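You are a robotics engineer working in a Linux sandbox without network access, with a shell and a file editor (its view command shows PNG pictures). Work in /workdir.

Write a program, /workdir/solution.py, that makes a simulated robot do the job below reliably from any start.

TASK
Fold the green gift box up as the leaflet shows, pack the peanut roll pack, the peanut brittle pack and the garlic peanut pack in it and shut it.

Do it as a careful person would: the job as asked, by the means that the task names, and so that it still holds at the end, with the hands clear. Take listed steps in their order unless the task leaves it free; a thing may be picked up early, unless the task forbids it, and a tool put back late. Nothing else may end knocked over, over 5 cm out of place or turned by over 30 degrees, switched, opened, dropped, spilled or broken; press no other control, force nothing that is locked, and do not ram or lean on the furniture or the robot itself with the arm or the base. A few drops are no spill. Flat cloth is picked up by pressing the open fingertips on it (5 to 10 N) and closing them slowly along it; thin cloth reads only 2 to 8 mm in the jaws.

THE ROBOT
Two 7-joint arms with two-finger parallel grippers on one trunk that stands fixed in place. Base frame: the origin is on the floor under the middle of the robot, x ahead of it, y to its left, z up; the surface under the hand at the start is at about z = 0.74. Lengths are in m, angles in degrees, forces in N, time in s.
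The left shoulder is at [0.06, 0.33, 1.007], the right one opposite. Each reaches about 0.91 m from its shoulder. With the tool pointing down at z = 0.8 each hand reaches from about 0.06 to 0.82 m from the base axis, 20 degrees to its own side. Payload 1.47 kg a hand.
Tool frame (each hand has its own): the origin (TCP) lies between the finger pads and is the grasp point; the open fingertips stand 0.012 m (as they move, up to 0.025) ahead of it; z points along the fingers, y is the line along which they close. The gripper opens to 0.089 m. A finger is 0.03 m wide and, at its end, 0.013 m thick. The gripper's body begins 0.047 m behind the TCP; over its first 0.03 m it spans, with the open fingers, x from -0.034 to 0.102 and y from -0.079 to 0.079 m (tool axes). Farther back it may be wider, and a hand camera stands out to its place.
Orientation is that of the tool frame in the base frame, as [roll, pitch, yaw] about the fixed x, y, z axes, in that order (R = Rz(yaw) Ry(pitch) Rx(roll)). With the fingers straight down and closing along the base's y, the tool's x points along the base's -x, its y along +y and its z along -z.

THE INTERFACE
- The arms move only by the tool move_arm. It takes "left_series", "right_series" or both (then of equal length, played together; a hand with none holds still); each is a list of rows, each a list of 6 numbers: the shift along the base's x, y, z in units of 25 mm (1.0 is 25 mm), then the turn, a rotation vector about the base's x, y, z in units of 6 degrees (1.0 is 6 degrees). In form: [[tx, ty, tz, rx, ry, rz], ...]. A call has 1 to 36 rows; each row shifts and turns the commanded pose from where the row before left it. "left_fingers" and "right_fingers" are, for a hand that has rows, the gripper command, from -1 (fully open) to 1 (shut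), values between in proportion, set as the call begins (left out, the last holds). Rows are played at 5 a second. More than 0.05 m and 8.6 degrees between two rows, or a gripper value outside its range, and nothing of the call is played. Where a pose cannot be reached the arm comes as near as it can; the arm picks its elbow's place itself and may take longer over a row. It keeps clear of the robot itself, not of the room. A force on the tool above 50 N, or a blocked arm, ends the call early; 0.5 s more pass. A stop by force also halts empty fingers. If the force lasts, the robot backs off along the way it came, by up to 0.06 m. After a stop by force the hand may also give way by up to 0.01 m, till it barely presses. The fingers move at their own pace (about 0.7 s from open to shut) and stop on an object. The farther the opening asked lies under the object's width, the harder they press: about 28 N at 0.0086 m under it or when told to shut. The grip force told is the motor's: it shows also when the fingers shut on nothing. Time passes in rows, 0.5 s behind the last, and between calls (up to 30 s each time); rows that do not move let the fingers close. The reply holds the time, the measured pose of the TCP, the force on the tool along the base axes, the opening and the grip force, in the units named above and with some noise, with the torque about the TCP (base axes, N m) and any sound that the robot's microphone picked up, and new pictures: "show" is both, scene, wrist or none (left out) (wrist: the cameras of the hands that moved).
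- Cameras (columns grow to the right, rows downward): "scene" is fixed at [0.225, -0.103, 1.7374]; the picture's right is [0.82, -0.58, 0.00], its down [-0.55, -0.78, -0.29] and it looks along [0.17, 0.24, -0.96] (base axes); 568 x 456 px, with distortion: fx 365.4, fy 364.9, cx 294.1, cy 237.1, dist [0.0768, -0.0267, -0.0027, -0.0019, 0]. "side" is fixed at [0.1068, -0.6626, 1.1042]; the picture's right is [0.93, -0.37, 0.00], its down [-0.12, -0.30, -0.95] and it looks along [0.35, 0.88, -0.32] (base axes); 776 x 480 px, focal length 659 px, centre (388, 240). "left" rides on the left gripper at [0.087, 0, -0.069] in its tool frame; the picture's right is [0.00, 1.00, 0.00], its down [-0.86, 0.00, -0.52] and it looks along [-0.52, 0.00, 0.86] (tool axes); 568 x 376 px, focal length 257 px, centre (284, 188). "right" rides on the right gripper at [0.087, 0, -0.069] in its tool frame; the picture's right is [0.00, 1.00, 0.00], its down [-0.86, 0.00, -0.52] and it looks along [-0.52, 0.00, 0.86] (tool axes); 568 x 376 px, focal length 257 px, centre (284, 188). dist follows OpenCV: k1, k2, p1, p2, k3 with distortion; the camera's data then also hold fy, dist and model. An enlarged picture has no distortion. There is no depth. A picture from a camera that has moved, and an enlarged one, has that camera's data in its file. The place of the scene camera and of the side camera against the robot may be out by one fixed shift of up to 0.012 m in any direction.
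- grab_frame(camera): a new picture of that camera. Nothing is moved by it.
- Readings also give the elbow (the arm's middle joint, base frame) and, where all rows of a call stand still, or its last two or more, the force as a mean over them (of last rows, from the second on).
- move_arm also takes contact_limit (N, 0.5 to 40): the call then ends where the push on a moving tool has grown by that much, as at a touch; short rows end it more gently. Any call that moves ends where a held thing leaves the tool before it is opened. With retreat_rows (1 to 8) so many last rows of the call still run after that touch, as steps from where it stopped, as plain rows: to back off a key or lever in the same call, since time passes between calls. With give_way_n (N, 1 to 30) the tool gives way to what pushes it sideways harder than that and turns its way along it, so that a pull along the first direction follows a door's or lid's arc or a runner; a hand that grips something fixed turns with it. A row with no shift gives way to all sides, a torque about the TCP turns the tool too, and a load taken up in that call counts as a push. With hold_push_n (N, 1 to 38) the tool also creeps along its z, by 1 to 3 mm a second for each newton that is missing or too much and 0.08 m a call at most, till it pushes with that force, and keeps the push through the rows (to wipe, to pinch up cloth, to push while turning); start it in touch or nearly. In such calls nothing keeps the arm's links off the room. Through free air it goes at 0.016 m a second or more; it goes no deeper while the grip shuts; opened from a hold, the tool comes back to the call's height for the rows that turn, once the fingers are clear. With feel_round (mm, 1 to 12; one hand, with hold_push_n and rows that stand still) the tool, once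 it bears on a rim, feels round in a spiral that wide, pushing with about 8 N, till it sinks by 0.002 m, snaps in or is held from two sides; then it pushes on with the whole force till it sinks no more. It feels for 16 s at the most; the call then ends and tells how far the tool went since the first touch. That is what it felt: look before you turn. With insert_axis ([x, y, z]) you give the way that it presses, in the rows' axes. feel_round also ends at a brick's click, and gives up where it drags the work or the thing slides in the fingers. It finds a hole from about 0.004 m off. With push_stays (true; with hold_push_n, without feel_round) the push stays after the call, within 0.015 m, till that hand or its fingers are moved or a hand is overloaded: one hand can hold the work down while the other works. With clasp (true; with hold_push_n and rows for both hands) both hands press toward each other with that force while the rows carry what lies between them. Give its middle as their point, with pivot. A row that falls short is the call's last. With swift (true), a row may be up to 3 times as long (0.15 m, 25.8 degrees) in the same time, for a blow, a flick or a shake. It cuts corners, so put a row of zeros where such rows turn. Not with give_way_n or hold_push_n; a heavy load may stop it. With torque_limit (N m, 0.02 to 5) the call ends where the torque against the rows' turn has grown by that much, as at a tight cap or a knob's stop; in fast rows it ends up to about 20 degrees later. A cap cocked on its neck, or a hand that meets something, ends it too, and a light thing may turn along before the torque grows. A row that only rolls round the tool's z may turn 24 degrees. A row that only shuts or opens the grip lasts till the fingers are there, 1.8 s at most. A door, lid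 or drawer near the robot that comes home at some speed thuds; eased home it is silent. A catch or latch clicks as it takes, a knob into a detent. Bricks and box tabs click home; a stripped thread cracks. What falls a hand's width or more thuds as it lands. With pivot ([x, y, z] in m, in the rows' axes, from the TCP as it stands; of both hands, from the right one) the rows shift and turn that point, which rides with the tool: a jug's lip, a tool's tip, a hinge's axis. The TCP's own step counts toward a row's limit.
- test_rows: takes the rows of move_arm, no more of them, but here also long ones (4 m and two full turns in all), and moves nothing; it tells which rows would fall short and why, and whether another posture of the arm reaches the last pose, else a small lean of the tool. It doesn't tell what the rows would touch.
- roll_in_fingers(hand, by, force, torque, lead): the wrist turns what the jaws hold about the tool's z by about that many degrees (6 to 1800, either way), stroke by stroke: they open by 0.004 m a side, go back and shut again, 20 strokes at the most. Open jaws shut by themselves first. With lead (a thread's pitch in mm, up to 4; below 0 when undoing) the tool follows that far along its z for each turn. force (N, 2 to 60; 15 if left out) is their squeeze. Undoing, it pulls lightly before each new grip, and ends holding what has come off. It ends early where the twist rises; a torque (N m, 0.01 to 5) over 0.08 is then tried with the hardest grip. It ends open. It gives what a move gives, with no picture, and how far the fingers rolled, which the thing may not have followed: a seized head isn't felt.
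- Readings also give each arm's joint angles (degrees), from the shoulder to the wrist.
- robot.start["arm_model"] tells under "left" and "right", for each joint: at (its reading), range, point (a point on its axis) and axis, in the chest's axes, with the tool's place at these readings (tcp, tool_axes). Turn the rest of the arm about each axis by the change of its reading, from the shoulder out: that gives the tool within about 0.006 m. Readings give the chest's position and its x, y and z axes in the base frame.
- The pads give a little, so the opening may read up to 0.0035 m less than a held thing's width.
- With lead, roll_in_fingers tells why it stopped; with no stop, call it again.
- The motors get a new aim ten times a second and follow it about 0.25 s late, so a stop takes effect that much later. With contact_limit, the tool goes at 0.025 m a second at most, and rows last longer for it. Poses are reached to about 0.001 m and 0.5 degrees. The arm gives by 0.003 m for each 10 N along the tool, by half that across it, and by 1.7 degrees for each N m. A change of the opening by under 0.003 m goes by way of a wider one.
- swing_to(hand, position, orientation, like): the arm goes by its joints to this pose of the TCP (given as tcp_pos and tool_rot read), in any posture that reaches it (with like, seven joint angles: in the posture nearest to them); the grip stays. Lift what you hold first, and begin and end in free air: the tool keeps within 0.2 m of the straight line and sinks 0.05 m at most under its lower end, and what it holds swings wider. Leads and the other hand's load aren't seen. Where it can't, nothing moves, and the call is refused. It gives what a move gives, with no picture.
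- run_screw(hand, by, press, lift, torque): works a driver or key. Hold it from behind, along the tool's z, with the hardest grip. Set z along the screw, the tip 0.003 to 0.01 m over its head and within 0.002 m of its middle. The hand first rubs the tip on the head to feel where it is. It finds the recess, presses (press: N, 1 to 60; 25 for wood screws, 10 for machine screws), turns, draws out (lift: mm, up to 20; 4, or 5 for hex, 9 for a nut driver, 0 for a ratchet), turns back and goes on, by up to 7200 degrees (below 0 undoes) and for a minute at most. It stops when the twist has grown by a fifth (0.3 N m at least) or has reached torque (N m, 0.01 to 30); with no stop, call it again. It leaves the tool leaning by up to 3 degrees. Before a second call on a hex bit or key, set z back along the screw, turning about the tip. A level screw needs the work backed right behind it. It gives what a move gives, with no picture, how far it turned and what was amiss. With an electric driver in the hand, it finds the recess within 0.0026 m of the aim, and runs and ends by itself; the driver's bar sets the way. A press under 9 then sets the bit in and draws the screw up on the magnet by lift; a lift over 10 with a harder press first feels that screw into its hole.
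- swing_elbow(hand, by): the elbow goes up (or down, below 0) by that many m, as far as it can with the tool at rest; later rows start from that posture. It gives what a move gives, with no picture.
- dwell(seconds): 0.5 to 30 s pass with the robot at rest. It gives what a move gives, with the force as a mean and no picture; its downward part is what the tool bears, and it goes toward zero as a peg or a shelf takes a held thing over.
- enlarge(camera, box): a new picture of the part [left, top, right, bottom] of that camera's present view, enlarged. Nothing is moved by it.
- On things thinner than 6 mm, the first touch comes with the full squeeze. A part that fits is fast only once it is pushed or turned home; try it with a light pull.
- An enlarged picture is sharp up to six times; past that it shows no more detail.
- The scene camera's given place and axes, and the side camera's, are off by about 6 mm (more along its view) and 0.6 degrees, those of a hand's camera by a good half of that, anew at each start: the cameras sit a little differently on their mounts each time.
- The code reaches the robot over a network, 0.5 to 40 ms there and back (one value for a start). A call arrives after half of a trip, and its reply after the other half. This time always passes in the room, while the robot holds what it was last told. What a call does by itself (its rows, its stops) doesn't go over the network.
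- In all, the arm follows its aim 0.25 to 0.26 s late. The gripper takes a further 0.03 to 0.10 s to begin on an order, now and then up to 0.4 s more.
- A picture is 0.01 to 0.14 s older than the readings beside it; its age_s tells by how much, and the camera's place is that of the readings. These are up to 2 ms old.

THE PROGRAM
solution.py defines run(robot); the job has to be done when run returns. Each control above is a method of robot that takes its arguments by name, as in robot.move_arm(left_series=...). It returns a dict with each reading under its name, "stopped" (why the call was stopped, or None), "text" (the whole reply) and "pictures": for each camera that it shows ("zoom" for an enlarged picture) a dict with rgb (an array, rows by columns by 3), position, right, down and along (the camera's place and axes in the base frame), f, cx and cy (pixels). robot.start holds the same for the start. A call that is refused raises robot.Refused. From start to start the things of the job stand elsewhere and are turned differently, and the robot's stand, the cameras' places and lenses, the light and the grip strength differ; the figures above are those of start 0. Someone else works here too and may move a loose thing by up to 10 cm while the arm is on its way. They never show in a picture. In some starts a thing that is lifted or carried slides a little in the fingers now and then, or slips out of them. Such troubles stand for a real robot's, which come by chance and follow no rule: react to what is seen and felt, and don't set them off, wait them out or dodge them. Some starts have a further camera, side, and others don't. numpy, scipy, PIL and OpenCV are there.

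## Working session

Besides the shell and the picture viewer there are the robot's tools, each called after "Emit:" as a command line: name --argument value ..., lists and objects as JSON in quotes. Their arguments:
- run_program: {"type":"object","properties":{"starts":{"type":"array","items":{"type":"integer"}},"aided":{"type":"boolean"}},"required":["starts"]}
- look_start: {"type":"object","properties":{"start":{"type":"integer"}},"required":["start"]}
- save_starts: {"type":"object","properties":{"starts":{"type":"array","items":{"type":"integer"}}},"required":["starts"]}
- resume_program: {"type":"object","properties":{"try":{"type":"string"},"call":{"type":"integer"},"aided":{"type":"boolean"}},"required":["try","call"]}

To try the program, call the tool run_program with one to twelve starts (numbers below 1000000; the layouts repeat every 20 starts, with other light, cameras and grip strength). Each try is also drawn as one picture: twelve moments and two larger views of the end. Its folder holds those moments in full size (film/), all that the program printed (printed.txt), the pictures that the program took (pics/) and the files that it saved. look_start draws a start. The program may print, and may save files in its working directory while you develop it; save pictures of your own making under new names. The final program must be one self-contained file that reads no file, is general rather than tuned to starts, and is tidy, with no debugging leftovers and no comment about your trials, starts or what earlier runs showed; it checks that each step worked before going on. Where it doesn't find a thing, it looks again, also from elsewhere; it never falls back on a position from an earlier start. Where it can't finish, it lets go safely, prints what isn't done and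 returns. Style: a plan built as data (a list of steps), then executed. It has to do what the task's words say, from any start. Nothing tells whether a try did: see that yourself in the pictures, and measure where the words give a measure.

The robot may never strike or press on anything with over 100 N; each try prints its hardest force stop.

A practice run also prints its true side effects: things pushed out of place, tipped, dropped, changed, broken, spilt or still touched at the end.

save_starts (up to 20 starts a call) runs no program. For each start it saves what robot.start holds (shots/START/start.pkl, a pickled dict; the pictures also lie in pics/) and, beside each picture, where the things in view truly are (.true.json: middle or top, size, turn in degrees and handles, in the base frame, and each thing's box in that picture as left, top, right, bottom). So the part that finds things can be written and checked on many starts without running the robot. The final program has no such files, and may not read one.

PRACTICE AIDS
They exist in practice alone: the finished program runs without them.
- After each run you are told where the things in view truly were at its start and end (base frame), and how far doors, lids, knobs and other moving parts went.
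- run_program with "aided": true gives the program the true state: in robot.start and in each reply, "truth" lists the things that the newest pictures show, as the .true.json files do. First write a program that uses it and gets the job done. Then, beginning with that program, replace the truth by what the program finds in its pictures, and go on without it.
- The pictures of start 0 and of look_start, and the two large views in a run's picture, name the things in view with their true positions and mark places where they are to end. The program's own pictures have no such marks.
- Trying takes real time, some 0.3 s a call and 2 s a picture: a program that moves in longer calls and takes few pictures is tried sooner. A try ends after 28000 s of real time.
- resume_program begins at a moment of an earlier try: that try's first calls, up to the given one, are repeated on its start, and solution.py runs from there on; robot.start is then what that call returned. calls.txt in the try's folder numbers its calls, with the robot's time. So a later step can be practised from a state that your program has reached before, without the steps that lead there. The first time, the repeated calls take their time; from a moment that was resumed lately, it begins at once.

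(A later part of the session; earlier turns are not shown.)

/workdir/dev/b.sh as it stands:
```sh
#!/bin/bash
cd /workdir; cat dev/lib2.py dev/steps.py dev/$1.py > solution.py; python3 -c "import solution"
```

```bash
cd /workdir; ls; ls dev/n; wc -l dev/n/*.py; cat dev/n/b.sh; cat dev/n/plantest.py
```

```text
dev
pics
runs
shots
solution.py
start0
v
aid.py
b.sh
ed.py
folds.py
head.py
job.py
main0.py
mkdata.py
model.py
place.py
plantest.py
rectify.py
rig.py
shape.py
sight.py
tfit.py
truth.pk
vt.py
    91 dev/n/aid.py
     9 dev/n/ed.py
   575 dev/n/folds.py
    48 dev/n/head.py
   224 dev/n/job.py
   138 dev/n/main0.py
    19 dev/n/mkdata.py
    31 dev/n/model.py
   150 dev/n/place.py
    26 dev/n/plantest.py
    15 dev/n/rectify.py
   265 dev/n/rig.py
    80 dev/n/shape.py
   263 dev/n/sight.py
    25 dev/n/tfit.py
    23 dev/n/vt.py
  1982 total
#!/bin/bash
# b.sh 'python overrides' : development build
cd /workdir/dev/n; (cat head.py rig.py shape.py folds.py place.py sight.py job.py aid.py; echo "$1") > /workdir/solution.py; cd /workdir; python3 -c "import solution"
exec(open('/workdir/dev/n/vt.py').read())
import os
ims=[]; 
for s in map(int,sys.argv[1:]):
    fs=sorted(glob.glob(f'/workdir/runs/0[5-9]*_start{s}/k*survey.pk2'))
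    if not fs: continue
    d=load(fs[-1]); room=Room(*d['room']); im=topview(d['views'],room.feet>0); st=d['seen']; frame=(st[0],st[1],wrap(st[2]+60)-60)
    def px(P): return np.c_[(.65-P[:,1])/.0035,(.9-P[:,0])/.0035]
    box=dict.fromkeys(HINGES,0.); out=f'{s} {np.round(frame,2)}'
    for name,stage,upd,c in (('W',WALLS_STAGE,{},(0,0,255)),('S',SIDES_STAGE,dict(front=76,back=76),(255,0,255)),('R',ROLL_STAGE['right'],{'right outer':45},0),('L',ROLL_STAGE['left'],{},0),('P',LID_STAGE,{'left top':88},(255,255,255))):
        box.update(upd)
        for k in range(3):
            t=time.time(); r=best_carry(room,stage,frame,box,3,[],[])
            if r is None: break
            e,way=r; W=np.array(way); rim=BLANK_RIM if box['back']<30 else BOX_RIM if box['right outer']>30 else WALLS_RIM
            clear=min(ndimage.map_coordinates(room.card,((placed(W[1:],p)-MAP_ORIGIN)/MAP_CELL).T,order=1).min() for p in rim) if len(W)>1 else 1
            frame=way[-1]; out+=' |%s%s %.0f,%.0f,%.0f'%(name,'' if e is None else CLASPS.index(e),frame[0]*100,frame[1]*100,frame[2])+(' gap%.0f'%(clear*1000))*int(clear<.01)
            if e is not None:
                out+=' st%.0f'%max(strain(x.hand,x.inside(0),W).max() for x in e)
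                for x in e: cv2.polylines(im,[np.round(px(placed(W,x.inside(0).point))).astype('i4')],False,(0,255,255),1)
        out+=' c%.0f'%stage_cost(room,stage,np.array([frame]))[0]
        if c:
            S=np.r_[frame,[box[h] if name!='P' else 90 for h in HINGES]]
            for poly in np.split(px(CORNERS.at(S)),CORNERS.breaks): cv2.polylines(im,[np.round(poly).astype('i4')],True,c,1)
    print(out); cv2.putText(im,str(s),(5,20),0,.7,(255,255,255),2); ims.append(im)
tile(ims,4)
```

```bash
cd /workdir; cat dev/n/head.py dev/n/rig.py dev/n/shape.py
```

```text
"""Folds the gift box as its leaflet shows, packs the three snack packs and shuts the lid.

Lengths are in m and angles in degrees. The box frame has its origin on the table under the middle of the
box's floor, x toward the box's right side and y toward its lid.
"""
import re
from collections import Counter, namedtuple
from functools import partial

import cv2
import numpy as np
from scipy import ndimage, optimize
from scipy.spatial.transform import Rotation

TABLE = 0.74
HANDS = ('left', 'right')
SIGN = {'left': -1, 'right': 1}
OTHER = {'left': 'right', 'right': 'left'}


class Halt(Exception):
    """A move or a step did not go as it should."""


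def vec(*values):
    return np.array(values, float)


def sin(angle):
    return np.sin(np.radians(angle))


def cos(angle):
    return np.cos(np.radians(angle))


def wrap(angle):
    return (angle + 180) % 360 - 180


def turn(vector):
    return Rotation.from_rotvec(vector, degrees=True).as_matrix()


def about_z(angle):
    return turn([0, 0, angle])


# ---------------------------------------------------------------- hands

# point: where `tip` (a point in the tool frame) goes; az: the side that the camera is on;
# lean: which way the wrist leans, and how far
TIP = (0, 0, 0.0244)
Pose = namedtuple('Pose', 'point az lean tip', defaults=((0, 0), TIP))
WORLD = (0.0, 0.0, 0.0)
FULL_OPENING = 0.0889
MIDDLE_AZ = {'left': -35.0, 'right': -325.0}
SHOULDER = {hand: vec(0.06, -0.33 * s, 1.007 - TABLE) for hand, s in SIGN.items()}
EASY_POSTURE = [-55, 35, 70, 115, -35, 65]
HIGH = 0.28
SHORT = 'a pose is out of reach'
TIP_CORNERS = np.array([(x, y, z) for x in (-0.015, 0.015)
                        for y, z in ((-0.0075, 0), (0.0075, 0), (-0.013, -0.0044), (0.013, -0.0044))])


def reach_of_tips(opening):
    """How far the fingertips stand ahead of the TCP."""
    return float(np.interp(opening, [0, 0.011, 0.022, 0.04, 0.055, 0.07, 0.08, 0.089],
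                           [0.0244, 0.0249, 0.0248, 0.0238, 0.022, 0.0187, 0.0158, 0.0122]))


def between_tips(opening):
    return 0, 0, reach_of_tips(opening)


def attitude(az, lean):
    return turn([-lean[1], lean[0], 0]) @ about_z(az) @ np.diag([1.0, -1, -1])


def wrist_roll(hand, az, ahead, left):
    """About what the last joint reads when the hand is that far ahead and to the left of its shoulder."""
    roll = az - np.degrees(np.arctan2(left, ahead))
    return roll if hand == 'left' else -360 - roll


def sided(hand, point, az=-90, lean=(0, 0), tip=TIP):
    """A pose given for the right hand, mirrored if the hand is the left one."""
    s = SIGN[hand]
    return Pose((s * point[0], point[1], point[2]), az if s > 0 else 180 - az, (s * lean[0], lean[1]),
                (tip[0], s * tip[1], tip[2]))


def touching(point, normal, az, lean):
    """The shut fingertips against a card whose middle plane goes through the point."""
    normal = np.asarray(normal, float)
    ahead = np.max(TIP_CORNERS @ attitude(az, lean).T @ -normal)
    return Pose(np.asarray(point) + normal * (ahead + 0.00075), az, lean)


def shifted(pose, *shift):
    return pose._replace(point=np.add(pose.point, shift))


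def backed(pose, distance):
    return shifted(pose, *attitude(pose.az, pose.lean)[:, 2] * -distance)


def at_height(pose, height):
    return pose._replace(point=(pose.point[0], pose.point[1], height))


class Rig:
    """Moves the hands through poses given in `frame` (x, y, yaw) and keeps the last readings."""

    def __init__(self, robot):
        self.robot, self.reply = robot, robot.start
        self.frame = WORLD
        self.clicks, self.trail = 0, []
        self.openings = dict.fromkeys(HANDS, FULL_OPENING)
        self.aim = {hand: (None, MIDDLE_AZ[hand], None) for hand in HANDS}
        for hand in HANDS:
            self.take_measured(hand)

    def call(self, control, **arguments):
        try:
            self.reply = getattr(self.robot, control)(**arguments)
        except self.robot.Refused as refusal:
            raise Halt(f'{control} was refused: {refusal}') from refusal
        self.clicks += sum(line.count('click') for line in self.reply['text'].split('\n') if 'heard' in line)
        return self.reply

    def picture(self, hand):
        return self.robot.grab_frame(camera=hand)['pictures'][hand]

    def tool(self, hand):
        return (np.array(self.reply[hand + '_tcp_pos']),
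                Rotation.from_euler('xyz', self.reply[hand + '_tool_rot'], degrees=True).as_matrix())

    def take_measured(self, hand):
        """Makes the measured pose the one that the next move starts from."""
        position, axes = self.tool(hand)
        up = -axes[:, 2]
        across = np.hypot(up[0], up[1])
        lean = up[:2] / max(across, 1e-9) * np.degrees(np.arctan2(across, up[2]))
        side = turn([lean[1], -lean[0], 0]) @ axes[:, 0]
        near = self.aim[hand][1]
        self.aim[hand] = (position, near + wrap(np.degrees(np.arctan2(side[1], side[0])) - near), lean)

    def force(self, hand):
        return about_z(-self.frame[2]) @ np.array(self.reply[hand + '_ft_force'])

    def opening(self, hand):
        return self.reply[hand + '_gripper_width']

    def measured(self, hand, tip=TIP):
        position, axes = self.tool(hand)
        return about_z(-self.frame[2]) @ (position + axes @ np.array(tip) - vec(*self.frame[:2], TABLE))

    def present(self, hand):
        """The pose that the hand was last sent to."""
        position, az, lean = self.aim[hand]
        return self.local(Pose(position + attitude(az, lean) @ np.array(TIP) - vec(0, 0, TABLE), az, lean))

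    def local(self, pose):
        """A pose whose x and y are those of the base, in the present frame."""
        back = about_z(-self.frame[2])
        return Pose(back @ (pose.point - vec(*self.frame[:2], 0)), pose.az - self.frame[2],
                    back[:2, :2] @ np.asarray(pose.lean, float), pose.tip)

    def _in_base(self, hand, pose):
        axes = about_z(self.frame[2])
        az = MIDDLE_AZ[hand] + wrap(pose.az + self.frame[2] - MIDDLE_AZ[hand])
        return (vec(*self.frame[:2], TABLE) + axes @ np.asarray(pose.point, float), az,
                axes[:2, :2] @ np.asarray(pose.lean, float), np.asarray(pose.tip, float))

    def _track(self, paths, step, spin):
        """The aims row by row; both hands reach their n-th pose together."""
        track, legs = {hand: [self.aim[hand]] for hand in paths}, []
        for leg in range(max(map(len, paths.values()))):
            ends, count = {}, 1
            for hand, path in paths.items():
                position, az, lean = track[hand][-1]
                goal, goal_az, goal_lean, tip = self._in_base(hand, path[min(leg, len(path) - 1)])
                start = position + attitude(az, lean) @ tip
                ends[hand] = (start, az, lean, goal, goal_az, goal_lean, tip)
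                count = max(count, np.linalg.norm(goal - start) / step,
                            np.linalg.norm(goal - attitude(goal_az, goal_lean) @ tip - position) / 0.04,
                            (abs(goal_az - az) + np.linalg.norm(goal_lean - lean)) / spin)
            count = int(np.ceil(count - 1e-6))
            legs += [leg] * count
            for hand, (start, az, lean, goal, goal_az, goal_lean, tip) in ends.items():
                for k in np.arange(1, count + 1) / count:
                    now_az, now_lean = az + k * (goal_az - az), lean + k * (goal_lean - lean)
                    track[hand].append((start + k * (goal - start) - attitude(now_az, now_lean) @ tip,
                                        now_az, now_lean))
        return track, legs

    @staticmethod
    def _row(before, after):
        swing = Rotation.from_matrix(attitude(*after[1:]) @ attitude(*before[1:]).T).as_rotvec(degrees=True)
        return [float(value) for value in np.r_[(after[0] - before[0]) / 0.025, swing / 6]]

    def _play(self, track, grip, **options):
        """One call along the aims; returns how many rows were done and, if not all, why."""
        count = len(next(iter(track.values()))) - 1
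        series = {hand + '_series': [self._row(aims[i], aims[i + 1]) for i in range(count)]
                  for hand, aims in track.items()}
        fingers = {hand + '_fingers': float(np.clip(1 - 2 * opening / FULL_OPENING, -1, 1))
                   for hand, opening in grip.items()}
        reply = self.call('move_arm', **series, **fingers, **options)
        self.openings.update(grip)
        trouble = reply['stopped'] or (SHORT if 'out of reach' in reply['text'] else None)
        rows = [int(row) for row in re.findall(r'(?:in|can:) row (\d+)', reply['text'])]
        done = min(rows + [count]) - 1 if trouble else count
        for hand, aims in track.items():
            self.aim[hand] = aims[done]
            if trouble:
                self.take_measured(hand)
        return done, trouble

    def move(self, paths, step=0.03, spin=8.0, grip=None, rest=0, trim=False, exact=True, **options):
        """Plays {hand: pose or poses}; `step` and `spin` are the most that a row may shift and turn.

        `rest` still rows at the end give a mean force, and `trim` takes out the arm's error in free air.
        Returns whether a contact limit ended the move.
        """
        paths = {hand: [path] if isinstance(path, Pose) else list(path) for hand, path in paths.items()}
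        track, legs = self._track(paths, step, spin)
        for _ in range(max(rest, 2 * trim)):
            legs.append(legs[-1])
            for aims in track.values():
                aims.append(aims[-1])
        for first in range(0, len(legs), 36):
            part, before = {hand: aims[first:first + 37] for hand, aims in track.items()}, dict(self.openings)
            done, trouble = self._play(part, grip or {}, **options)
            self.trail.append(({hand: aims[:done + 1] for hand, aims in part.items()}, before))
            if not trouble:
                continue
            if 'left the tool' in trouble:
                remaining = {hand: path[min(legs[first + done], len(path) - 1):] for hand, path in paths.items()}
                return self.move(remaining, step, spin, None, rest, trim, exact, **options)
            if trouble != SHORT and 'contact_limit' in options:
                return True
            if trouble != SHORT or exact:
                raise Halt(trouble)
            return False
        if trim:
            for hand in paths:
                self.take_measured(hand)
        return False

    def retrace(self):
        """Backs out of a step the way the hands came, opening them wherever they had closed."""
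        while self.trail:
            track, openings = self.trail.pop()
            grip = {hand: openings[hand] for hand in track if openings[hand] > self.openings[hand]}
            _, trouble = self._play({hand: ([self.aim[hand]] + aims[::-1])[:37] for hand, aims in track.items()}, grip)
            if trouble and 'left the tool' not in trouble:
                self.trail.clear()

    def grip(self, **openings):
        self.move({hand: self.present(hand) for hand in openings}, grip=openings)

    def hover(self, poses, grip, height=0.17, over=0.012):
        """Brings the hands over their poses from above and stops `over` short of them."""
        for hand, pose in poses.items():
            here = self.present(hand)
            if here.point[2] > HIGH - 0.02 and abs(self._in_base(hand, pose)[1] - self.aim[hand][1]) > 75:
                self.swing(hand, Pose(here.point, pose.az))
        self.move({hand: at_height(pose, max(height, pose.point[2] + over)) for hand, pose in poses.items()},
                  step=0.04, grip=grip, exact=False)
        self.move({hand: shifted(pose, 0, 0, over) for hand, pose in poses.items()}, trim=True)

    def swing(self, hand, pose):
        """Goes to a pose high above the table by the joints, in a posture with the elbow up and outward."""
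        point, az, lean, tip = self._in_base(hand, pose)
        axes = attitude(az, lean)
        roll = wrist_roll(hand, az, *(point - SHOULDER[hand])[:2])
        self.call('swing_to', hand=hand, position=(point - axes @ tip).tolist(),
                  like=EASY_POSTURE + [float(np.clip(roll + 28, -170, 170))],
                  orientation=Rotation.from_matrix(axes).as_euler('xyz', degrees=True).tolist())
        self.aim[hand] = (point, az, lean)
        self.take_measured(hand)
        self.trail.clear()

    def gather(self, poses):
        """Brings the open hands to poses high above the table, with both arms in an easy posture."""
        self.withdraw(*poses, height=0.23)
        paths = {}
        for hand, pose in poses.items():
            here = self.present(hand)
            far = abs(self._in_base(hand, pose)[1] - self.aim[hand][1]) > 75
            paths[hand] = Pose(pose.point, here.az) if far else pose
        self.move(paths, step=0.04, exact=False, grip=dict.fromkeys(poses, FULL_OPENING))
        for hand, pose in poses.items():
            joints = self.reply[hand + '_joint angles']
            astray = np.linalg.norm(self.measured(hand) - pose.point) > 0.02
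            if paths[hand] is not pose or astray or joints[1] < 10 or abs(joints[0] + 55) > 65:
                self.swing(hand, pose)
        self.trail.clear()

    def withdraw(self, *hands, height=0.17):
        """Draws the fingers straight back and lifts the hands."""
        paths = {}
        for hand in hands:
            pose = self.present(hand)
            if pose.point[2] < height - 0.005:
                back = backed(pose, 0.03)
                paths[hand] = [back, at_height(back, max(height, back.point[2]))]
        if paths:
            self.move(paths, step=0.02, exact=False)


# ---------------------------------------------------------------- the box's shape

CARD = 0.0015
PACK_SIZE = (0.084, 0.04, 0.02)


def symmetric(right_half):
    return right_half + [(-x, y) for x, y in right_half[::-1]]


def side_panels(hand):
    s = SIGN[hand]
    ear = [(91, 55.5), (137, 55.5), (140.1, 59.5), (140.1, 92.8), (115, 106.7), (91, 109)]
    panels = {
        'front ear': ('front', 91, [(x, -y) for x, y in ear]),
        'back ear': ('back', 91, ear),
        'outer': ('floor', 93.3, [(93.3, -53.5), (150.3, -53.5), (150.3, 53.5), (93.3, 53.5)]),
        'top': (f'{hand} outer', 150.3, [(150.3, -52), (155.1, -52), (155.1, 52), (150.3, 52)]),
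        'inner': (f'{hand} top', 155.1, [(155.1, -50.8), (210.8, -48), (210.8, 48), (155.1, 50.8)]),
        'wing': ('lid', 85, [(85, 112), (97, 116), (108, 123.5), (120, 136), (134, 156), (134, 192.7), (85, 210.4)])}
    return {f'{hand} {name}': (parent, (s * crease, 0), [(s * x, y) for x, y in outline])
            for name, (parent, crease, outline) in panels.items()}


# name: (the panel that it hangs on, the crease's nearest point to the origin, outline), in mm on the flat blank
PANELS = {
    'floor': (None, None, symmetric([(93.3, -53.5), (93.3, 53.5)])),
    'front': ('floor', (0, -53.5), symmetric([(0, -98.5), (7, -101.5), (12, -110), (91, -110), (91, -53.5)])),
    'back': ('floor', (0, 53.5), symmetric([(91, 53.5), (91, 110.4)])),
    'lid': ('back', (0, 110.4), symmetric([(85, 110.4), (85, 215)])),
    'tuck': ('lid', (0, 215), symmetric([(80.6, 215), (80.6, 246), (75, 260), (61, 266.5)])),
    **side_panels('left'), **side_panels('right')}
HINGES = list(PANELS)[1:]
OUTLINES = [np.array([(x / 1000, y / 1000, CARD / 2) for x, y in outline]) for _, _, outline in PANELS.values()]


def turning(axis, point, angles):
    """The 4 x 4 matrices of turns about an axis through a point."""
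    twist = np.zeros((4, 4))
    twist[:3] = np.c_[np.cross(np.eye(3), axis), np.cross(point, axis)]
    angles = np.asarray(angles)[..., None, None]
    return np.eye(4) + sin(angles) * twist + (1 - cos(angles)) * (twist @ twist)


def panel_poses(states):
    """Where each panel is in the base frame, for states given as x, y, yaw and the angles of the hinges."""
    poses = {'floor': turning((0, 0, 1), (0, 0, 0), states[..., 2])}
    poses['floor'][..., :2, 3], poses['floor'][..., 2, 3] = states[..., :2], TABLE
    for i, name in enumerate(HINGES):
        parent, (x, y), _ = PANELS[name]
        poses[name] = poses[parent] @ turning(np.sign([y, -x, 0]), (x / 1000, y / 1000, CARD / 2), states[..., 3 + i])
    return np.stack(list(poses.values()), axis=-3)


class Marks:
    """Points on the card, each with the number of its panel."""

    def __init__(self, by_panel):
        self.panel = np.concatenate([np.full(len(points), i) for i, points in enumerate(by_panel)])
        self.points = np.concatenate(by_panel)
        self.breaks = np.cumsum([len(points) for points in by_panel])[:-1]

    def at(self, states, which=slice(None)):
        poses = panel_poses(states)[..., self.panel[which], :3, :]
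        return np.einsum('...nij,nj->...ni', poses[..., :3], self.points[which]) + poses[..., 3]


def along_outline(outline, phase):
    points = []
    for start, end in zip(outline, np.roll(outline, -1, axis=0)):
        count = int(np.linalg.norm(end - start) / 0.005)
        points += [start + (k + phase) / count * (end - start) for k in range(count)]
    return np.array(points)


CORNERS = Marks(OUTLINES)
INSIDE = Marks([0.2 * outline.mean(axis=0) + 0.8 * outline for outline in OUTLINES])
RIM, RIM_AHEAD = (Marks([along_outline(outline, phase) for outline in OUTLINES]) for phase in (0.5, 0.6))
```

```bash
cd /workdir; cat dev/n/place.py dev/n/job.py
```

```text
# ---------------------------------------------------------------- where the box lies for each part of the job

MAP_ORIGIN, MAP_CELL, MAP_SHAPE = vec(0.1, -0.6), 0.005, (170, 270)
GRID = np.stack(np.meshgrid(np.arange(0.28, 0.645, 0.01), np.arange(-0.1, 0.425, 0.01), np.arange(-140, 21, 5.0),
                            indexing='ij'), axis=-1)
PLACES = GRID.reshape(-1, 3)

# poses: the hands' most awkward poses; rim, feet: points (x, y, room) of the card and of the fingers on the
# table, with the room that each of them needs
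Stage = namedtuple('Stage', 'poses rim feet yaw')
Room = namedtuple('Room', 'card feet')


def both(*arguments):
    return [(hand, sided(hand, *arguments)) for hand in HANDS]


def rim_of(right_half, room=0.012):
    return [(s * x, y, room) for x, y in right_half for s in (-1, 1)]


SIDES_RIM = rim_of([(0.211, -0.049), (0.211, 0), (0.211, 0.049), (0.155, -0.054), (0.155, 0.054)])
BLANK_RIM = SIDES_RIM + rim_of([(0.03, -0.11), (0.1, -0.11), (0.14, -0.093), (0.14, 0.093), (0.135, 0.155),
                                (0.135, 0.192), (0.075, 0.26), (0.025, 0.2665)])
WALLS_RIM = SIDES_RIM + rim_of([(0.03, -0.06), (0.14, -0.065), (0.14, 0.065), (0.135, 0.1), (0.04, 0.11)])
BOX_RIM = rim_of([(0.03, -0.055), (0.094, -0.055), (0.094, 0), (0.094, 0.055), (0.03, 0.055)])
ROLL_POSE = ((0.091, 0.028, 0.02), -90, (0, -40))
WALLS_STAGE = Stage(
    [('right', FRONT_EDGE.inside(-0.012)), ('right', FRONT_EDGE.pose(-0.04, 0.02)), ('left', TUCK_EDGE.inside(-0.012)),
     ('right', Pose((0.19, 0, 0), 0, (15, 0))), ('left', Pose((-0.045, -0.07, 0.11), 0, (0, -25))),
     ('left', Pose((-0.04, 0.03, 0.03), 90, (-12, 0)))],
    BLANK_RIM, [(0.028, -0.137, 0.025), (0.028, 0.293, 0.04)] + rim_of([(0.09, -0.05)], 0.02), -55)
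SIDES_STAGE = Stage(
    both((0.238, 0, 0), 180) + both((0.15, 0.1, 0.04), -115, (45, 15))
    + both((0.14, -0.1, 0.03), -90, (30, -4)) + [(hand, pose) for hand in HANDS for pose in (on_floor(hand), on_inner_wall(hand, 0))]
    + [('left', SIDE_FOOT.inside(0))],
    WALLS_RIM, rim_of([(0.238, 0)], 0.03) + rim_of([(0.2, 0.1), (0.15, 0.1), (0.05, 0.12), (0.15, -0.09)], 0.02), -90)
BOX_FEET = rim_of([(0.094, -0.055), (0.094, 0.055), (0, -0.06)], 0.03) + rim_of([(0.14, 0.13), (0.05, 0.13)], 0.02)
ROLL_STAGE = {
    hand: Stage([(hand, sided(hand, *ROLL_POSE)), (hand, standing_up(hand)[0]), (OTHER[hand], holder)],
                BOX_RIM, BOX_FEET + [(0.2 * SIGN[hand], 0, 0.025)], -90)
    for hand, holder in (('right', Pose((-0.098, 0, 0.055), 180)), ('left', Pose((0.091, -0.012, 0.06), -90, (0, -12))))}
LID_STAGE = Stage(
    both((0.03, 0.06, 0.15), 180, (20, 0)) + both((0.15, 0.09, 0.12), -90, (45, 15))
    + [('right', Pose((-0.044, 0, 0.01), -90, (9, -8))), ('right', RIGHT_WALL),
       ('left', on_tuck({'back': 85}, 82, 62)), ('left', on_tuck({'back': 85}, 0, 5, 0.09)),
       ('left', Pose((-0.02, 0.11, 0.22), 180)), ('left', Pose((-0.02, -0.02, 0.07), 180, (0, -25)))],
    BOX_RIM, BOX_FEET, -85)


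def placed(frames, point):
    c, s = cos(frames[:, 2]), sin(frames[:, 2])
    return np.stack([frames[:, 0] + c * point[0] - s * point[1], frames[:, 1] + s * point[0] + c * point[1]], axis=1)


def excess(amount, scale):
    return (np.maximum(amount, 0) / scale) ** 2


def strain(hand, pose, frames):
    """How hard the pose is for the arm, for each place of the box."""
    up = -attitude(pose.az, pose.lean)[:, 2]
    wrist = np.asarray(pose.point) + 0.271 * up
    arm = np.c_[placed(frames, wrist), np.full(len(frames), wrist[2])] - SHOULDER[hand]
    along = np.c_[placed(frames * (0, 0, 1), up), np.full(len(frames), up[2])]
    rise = np.sum(arm * along, axis=1)
    length = np.linalg.norm(arm, axis=1)
    stretch = np.hypot(np.sqrt(length ** 2 - rise ** 2) - 0.076, rise)
    az = MIDDLE_AZ[hand] + wrap(pose.az + frames[:, 2] - MIDDLE_AZ[hand])
    roll = wrist_roll(hand, az, arm[:, 0], arm[:, 1])
    across = np.linalg.norm(arm + SHOULDER[hand] - SHOULDER[OTHER[hand]], axis=1)
    near = np.linalg.norm(placed(frames, pose.point) - SHOULDER[hand][:2], axis=1)
    return (excess(0.42 - across, 0.02) + excess(0.36 - near, 0.008) + excess(stretch - 0.55, 0.04) + excess(stretch - 0.615, 0.004) + excess(0.32 - stretch, 0.04)
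            + excess(0.25 - stretch, 0.006) + excess(-182 - roll, 6) + excess(roll - 140, 6))


def crowding(room, rim, frames):
    """How far the points of the rim lack room on the table, for each place of the box."""
    total = np.zeros(len(frames))
    for x, y, needed in rim:
        cells = ((placed(frames, (x, y)) - MAP_ORIGIN) / MAP_CELL).T
        total += excess(needed - ndimage.map_coordinates(room, cells, order=1, mode='nearest'), 0.004)
    return total


def room_in(free):
    """Distances to the nearest thing or edge; the card, unlike a finger, may stick out over the table's near edge."""
    x = MAP_ORIGIN[0] + MAP_CELL * np.arange(MAP_SHAPE[0])
    edge = x[np.argmax(free.any(axis=1))]
    brink = (x > max(edge - 0.07, 0.215)) & (x < edge + 0.015)
    return Room(*[MAP_CELL * (ndimage.distance_transform_edt(cells) - ndimage.distance_transform_edt(~cells))
                  for cells in (free | brink[:, None], free)])


def stage_cost(room, stage, frames):
    return (sum(strain(hand, pose, frames) for hand, pose in stage.poses) + crowding(room.card, stage.rim, frames)
            + crowding(room.feet, stage.feet, frames) + ((frames[:, 2] - stage.yaw) / 25) ** 2)


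def cheapest_ways(toll, start):
    """For each place of the grid, the least sum of tolls on a way there from the start."""
    total = np.full(toll.shape, 1e9)
    total[start] = toll[start]
    for _ in range(60):
        total = np.minimum(total, ndimage.minimum_filter(total, 3) + toll)
    return total


def way_back(total, cell):
    """The places from the start to that cell."""
    cells = [np.array(cell)]
    while total[tuple(cells[-1])] > total.min():
        corner = np.maximum(cells[-1] - 1, 0)
        near = total[tuple(slice(low, middle + 2) for low, middle in zip(corner, cells[-1]))]
        cells.append(corner + np.unravel_index(np.argmin(near), near.shape))
    return GRID[tuple(np.transpose(cells[::-1]))]


def best_carry(room, stage, frame, box, gain, failed, shunned):
    """The best way to a better place for the stage, as (edges to clasp or None, places); None if none gains enough.

    `failed` are the clasps that did not work and `shunned` the places where a pose was out of reach.
    """
    def cost_at(frames):
        return stage_cost(room, stage, frames) + sum(
            (gain + 6) * np.exp(-np.sum(((frames - place) / (0.03, 0.03, 8)) ** 2, axis=1)) for place in shunned)

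    cost, now = cost_at(PLACES), cost_at(np.array([frame]))[0]
    if cost.min() > now - gain:
        return None
    flat = box['front'] < 30
    rim = BLANK_RIM if box['back'] < 30 else BOX_RIM if box['right outer'] > 30 else WALLS_RIM
    apart = np.linalg.norm((PLACES - frame) / (0.01, 0.01, 5), axis=1)
    tight, start = crowding(room.card, rim, PLACES), np.unravel_index(np.argmin(apart), GRID.shape[:3])
    ways = []
    for edges in CLASPS if flat else [None]:
        poses = [(e.hand, e.inside(-e.room)) for e in edges] if flat else [('right', front_pinch(box))]
        feet = [(*pose.point[:2], 0.018) for _, pose in poses] if flat else []
        toll = 0.1 * sum(strain(hand, pose, PLACES) for hand, pose in poses) + 0.02 + 0.002 * apart
        toll += 0.3 * (tight + crowding(room.feet, feet, PLACES))
        total = cheapest_ways(toll.reshape(GRID.shape[:3]), start)
        worth = np.where(cost < now - gain, cost + total.ravel() + 30 * failed.count(edges), np.inf)
        ways.append((worth.min(), edges, way_back(total, np.unravel_index(np.argmin(worth), total.shape))))
    worth, edges, way = min(ways, key=lambda option: option[0])
    if worth > now + 20:
        return None
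    way = ndimage.uniform_filter1d(np.r_[[frame] * 2, way[1:-1], [way[-1]] * 3], 5, axis=0, mode='nearest')
    return edges, [tuple(place) for place in way[::-2][::-1]]


# ---------------------------------------------------------------- the job

SURVEY = [{'left': Pose((0.42, 0.32, 0.32), 195), 'right': Pose((0.42, -0.04, 0.32), 165)},
          {'left': Pose((0.47, 0.32, HIGH), 0), 'right': Pose((0.47, -0.04, HIGH), 0)}]
PACK_LOOKOUTS = [Pose((x, y, HIGH), az) for x, y, az in (
    (0.42, -0.22, 175), (0.55, -0.27, 180), (0.33, -0.3, 170), (0.42, -0.02, 150), (0.47, -0.2, 0))]

EARS = [3 + i for i, name in enumerate(HINGES) if name.endswith('ear')]


class Job:
    """What is known of the box and the table. A fold notes in `box` the angles that it should leave behind,
    and `look` puts those that the cameras show in their place."""

    def __init__(self, robot):
        self.rig = Rig(robot)
        self.box = dict.fromkeys(HINGES, 0.0)
        self.cameras = {hand: Camera() for hand in HANDS}
        self.seen = self.room = None
        self.stowed, self.parted = set(), False
        self.failed_carries, self.shunned, self.attempts = [], [], Counter()

    def locked(self, hand):
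        return self.box[hand + ' top'] > 75 and self.box[hand + ' outer'] > 80

    def view(self, hand):
        rig = self.rig
        return View(hand, rig.picture(hand), rig.tool(hand), rig.opening(hand), self.cameras[hand])

    def views_from(self, poses):
        self.rig.gather({hand: self.rig.local(pose) for hand, pose in poses.items()})
        return [self.view(hand) for hand in poses]

    def views_of_box(self):
        """Pictures from two opposite corners, so that every edge is seen from two sides."""
        middle = np.clip(self.rig.frame[:2], (0.42, -0.02), (0.53, 0.25))
        return self.views_from({hand: Pose((*middle + 0.15 * vec(cos(az), sin(az)), 0.31), az, 5 * vec(cos(az), sin(az)))
                                for hand, az in LOOK_FROM.items()})

    def note(self, state):
        self.seen = state
        self.rig.frame = (state[0], state[1], wrap(state[2] + 60) - 60)
        self.box.update(zip(HINGES, state[3:]))

    def survey(self):
        """Finds the flat blank, learns from it how the cameras sit, and maps the free part of the table."""
        flat, doubt = np.zeros(3 + len(HINGES)), np.r_[1, 1, 90, np.full(len(HINGES), 0.3)]
        for hand, pose in SURVEY[0].items():
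            self.rig.swing(hand, pose)
        for _ in range(3):
            views = [view for poses in SURVEY for view in self.views_from(poses)]
            state, _ = best_fit(views, likely_places(views, flat), flat, doubt)
            self.note(state)
            views += self.views_of_box()
            for _ in range(2):
                state, share = fine_fit(views, state, np.r_[state[:3], flat[3:]], doubt, calibrate=True)
            if share > 0.85:
                self.note(state)
                self.room = room_in(free_table(views, state))
                for hand, camera in self.cameras.items():
                    camera.balance([view for view in views if view.hand == hand])
                self.peek('survey', views, share)
                return
            self.cameras = {hand: Camera() for hand in HANDS}
        raise Halt('the flat box is nowhere to be seen')

    def doubt(self):
        """How far the box's place and each of its angles may be from what is expected."""
        doubt = {name: 1 if name.endswith('top') else 10 for name in HINGES}
        for hand in filter(self.locked, HANDS):
            doubt.update({name: 1 for name in HINGES if name.startswith(hand) and not name.endswith('wing')},
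                         front=2, back=4)
        return np.r_[0.01, 0.01, 5, list(doubt.values())]

    def look(self):
        expected, doubt = np.r_[self.rig.frame, list(self.box.values())], self.doubt()
        guesses = [expected, self.seen]
        views = self.views_of_box()
        state, share = best_fit(views, guesses, expected, doubt)
        self.peek('look', views, share, state, expected)
        for poses in SURVEY:
            if share > 0.6:
                break
            views += self.views_from(poses)
            places = [place for guess in guesses for place in likely_places(views, guess)[:2]]
            state, share = best_fit(views, [state] + places, expected, doubt)
            self.peek('again', views, share, state, expected)
        if share < 0.45:
            raise Halt('the box does not stand on the table in any shape that I know')
        if np.linalg.norm(state[:2] - expected[:2]) > 0.015:
            # Ears hardly show in the pictures, but one that jams pushes the box along.
            state[EARS] = np.minimum(state[EARS], self.seen[EARS])
        self.note(state)
        if self.locked('left') and self.box['lid'] < 20:
            self.stowed = packs_inside(views, self.rig.frame)

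    def search_for(self, name):
        for pose in PACK_LOOKOUTS:
            pack = find_pack(self.views_from({'right': pose})[0], name)
            if pack:
                return pack
        raise Halt(f'the {name} pack is nowhere to be seen')

    def carry_for(self, stage, gain):
        return best_carry(self.room, stage, self.rig.frame, self.box, gain, self.failed_carries, self.shunned)


def carry(job, stage, gain):
    edges, way = job.carry_for(stage, gain)
    job.failed_carries.append(edges)
    if edges is None:
        carry_by_wall(job.rig, job.box, way)
    else:
        carry_flat(job.rig, edges, way)
    job.failed_carries.pop()


# needs: steps that are seen to before each attempt; a step that is not `vital` may stay undone
Step = namedtuple('Step', 'name act done needs tries vital', defaults=((), 4, True))


def placing(stage, purpose, gain=3):
    return Step(f'move the box to a handy place for {purpose}', partial(carry, stage=stage, gain=gain),
                lambda job: job.carry_for(stage, gain) is None, vital=False)


def past(**angles):
    """A test whether any of the named hinges is folded past its angle."""
    return lambda job: any(job.box[name.replace('_', ' ')] > angle for name, angle in angles.items())


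def wall_steps():
    in_reach = placing(WALLS_STAGE, 'the long walls', 20)
    handle = Step('stand the tuck flap up', raise_tuck, past(tuck=40))
    return [placing(WALLS_STAGE, 'the long walls'),
            Step('raise the front wall', raise_front, past(front=70), [in_reach], 5),
            Step('raise the back wall', swing_back, past(back=35), [in_reach, handle]),
            Step('crease the back wall', press_back,
                 lambda job: job.attempts['crease the back wall'] and job.box['back'] > 66, [in_reach])]


def ear_step(hand):
    return Step(f'fold the {hand} ears in', partial(fold_ears, hand=hand),
                lambda job: min(job.box[f'{hand} front ear'], job.box[f'{hand} back ear']) >= EAR_IN,
                [placing(SIDES_STAGE, 'the sides', 20)])


def side_step(hand):
    handle = Step(f'stand the {hand} inner wall up', partial(lift_flap, hand=hand),
                  lambda job: sum(job.box[f'{hand} {part}'] for part in ('outer', 'top', 'inner')) > 36)
    return Step(f'raise the {hand} outer wall', partial(raise_side, hand=hand), past(**{f'{hand}_outer': 36}),
                [placing(SIDES_STAGE, 'the sides', 20), handle])


def roll_step(hand):
    return Step(f'roll the {hand} inner wall over till its tabs click', partial(roll_side, hand=hand),
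                lambda job: job.locked(hand), [placing(ROLL_STAGE[hand], f'the {hand} tabs')], 3)


def pack_step(name, *needs):
    return Step(f'put the {name} pack in the box', partial(stow_pack, name=name), lambda job: name in job.stowed,
                [placing(LID_STAGE, 'packing', 20), *needs])


def lid_steps():
    in_reach = placing(LID_STAGE, 'the lid', 20)
    wings = [Step(f'fold the {hand} lid wing', partial(fold_wing, hand=hand), past(**{f'{hand}_wing': 82}), [in_reach])
             for hand in ('right', 'left')]
    tuck = Step('fold the tuck flap', fold_tuck, past(tuck=52), [in_reach])
    return [*wings, tuck, Step('shut the lid', shut_lid, past(lid=70), [*wings, tuck, in_reach], 3),
            Step('press the lid home', press_lid, lambda job: job.box['back'] + job.box['lid'] > 177, (), 2, False)]


PLAN = [
    *wall_steps(),
    placing(SIDES_STAGE, 'the sides'),
    ear_step('left'), ear_step('right'),
    side_step('left'), side_step('right'),
    roll_step('right'), roll_step('left'),
    placing(LID_STAGE, 'packing'),
    pack_step('roll'), pack_step('brittle'),
    pack_step('garlic', Step('make room between the packs', part_packs, lambda job: job.parted, tries=2, vital=False)),
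    *lid_steps(),
]


def carry_out(job, step):
    """Tries a step till the cameras show it done."""
    while not step.done(job):
        if job.attempts[step.name] >= step.tries:
            if step.vital:
                raise Halt(f'I could not {step.name}')
            return
        for need in step.needs:
            carry_out(job, need)
        job.attempts[step.name] += 1
        job.peek('begin', step.name)
        try:
            step.act(job)
        except Halt as halt:
            print(f'Trying to {step.name}: {halt}.')
            if str(halt) == SHORT:
                job.shunned.append(job.rig.frame)
            job.peek('halt')
            job.rig.retrace()
        job.look()


def run(robot):
    job, left_to_do = Job(robot), list(PLAN)
    try:
        job.survey()
        while left_to_do:
            carry_out(job, left_to_do[0])
            left_to_do.pop(0)
            job.shunned.clear()
        print('The box is folded, packed and shut.')
    except Halt as halt:
        print(f'Stopped: {halt}. Not done: ' + '; '.join(step.name for step in left_to_do if step.vital) + '.')
        try:
            job.rig.grip(left=0.05, right=0.05)
            job.rig.withdraw(*HANDS, height=HIGH)
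        except Halt as halt:
            print(f'The hands could not be lifted clear: {halt}.')
```

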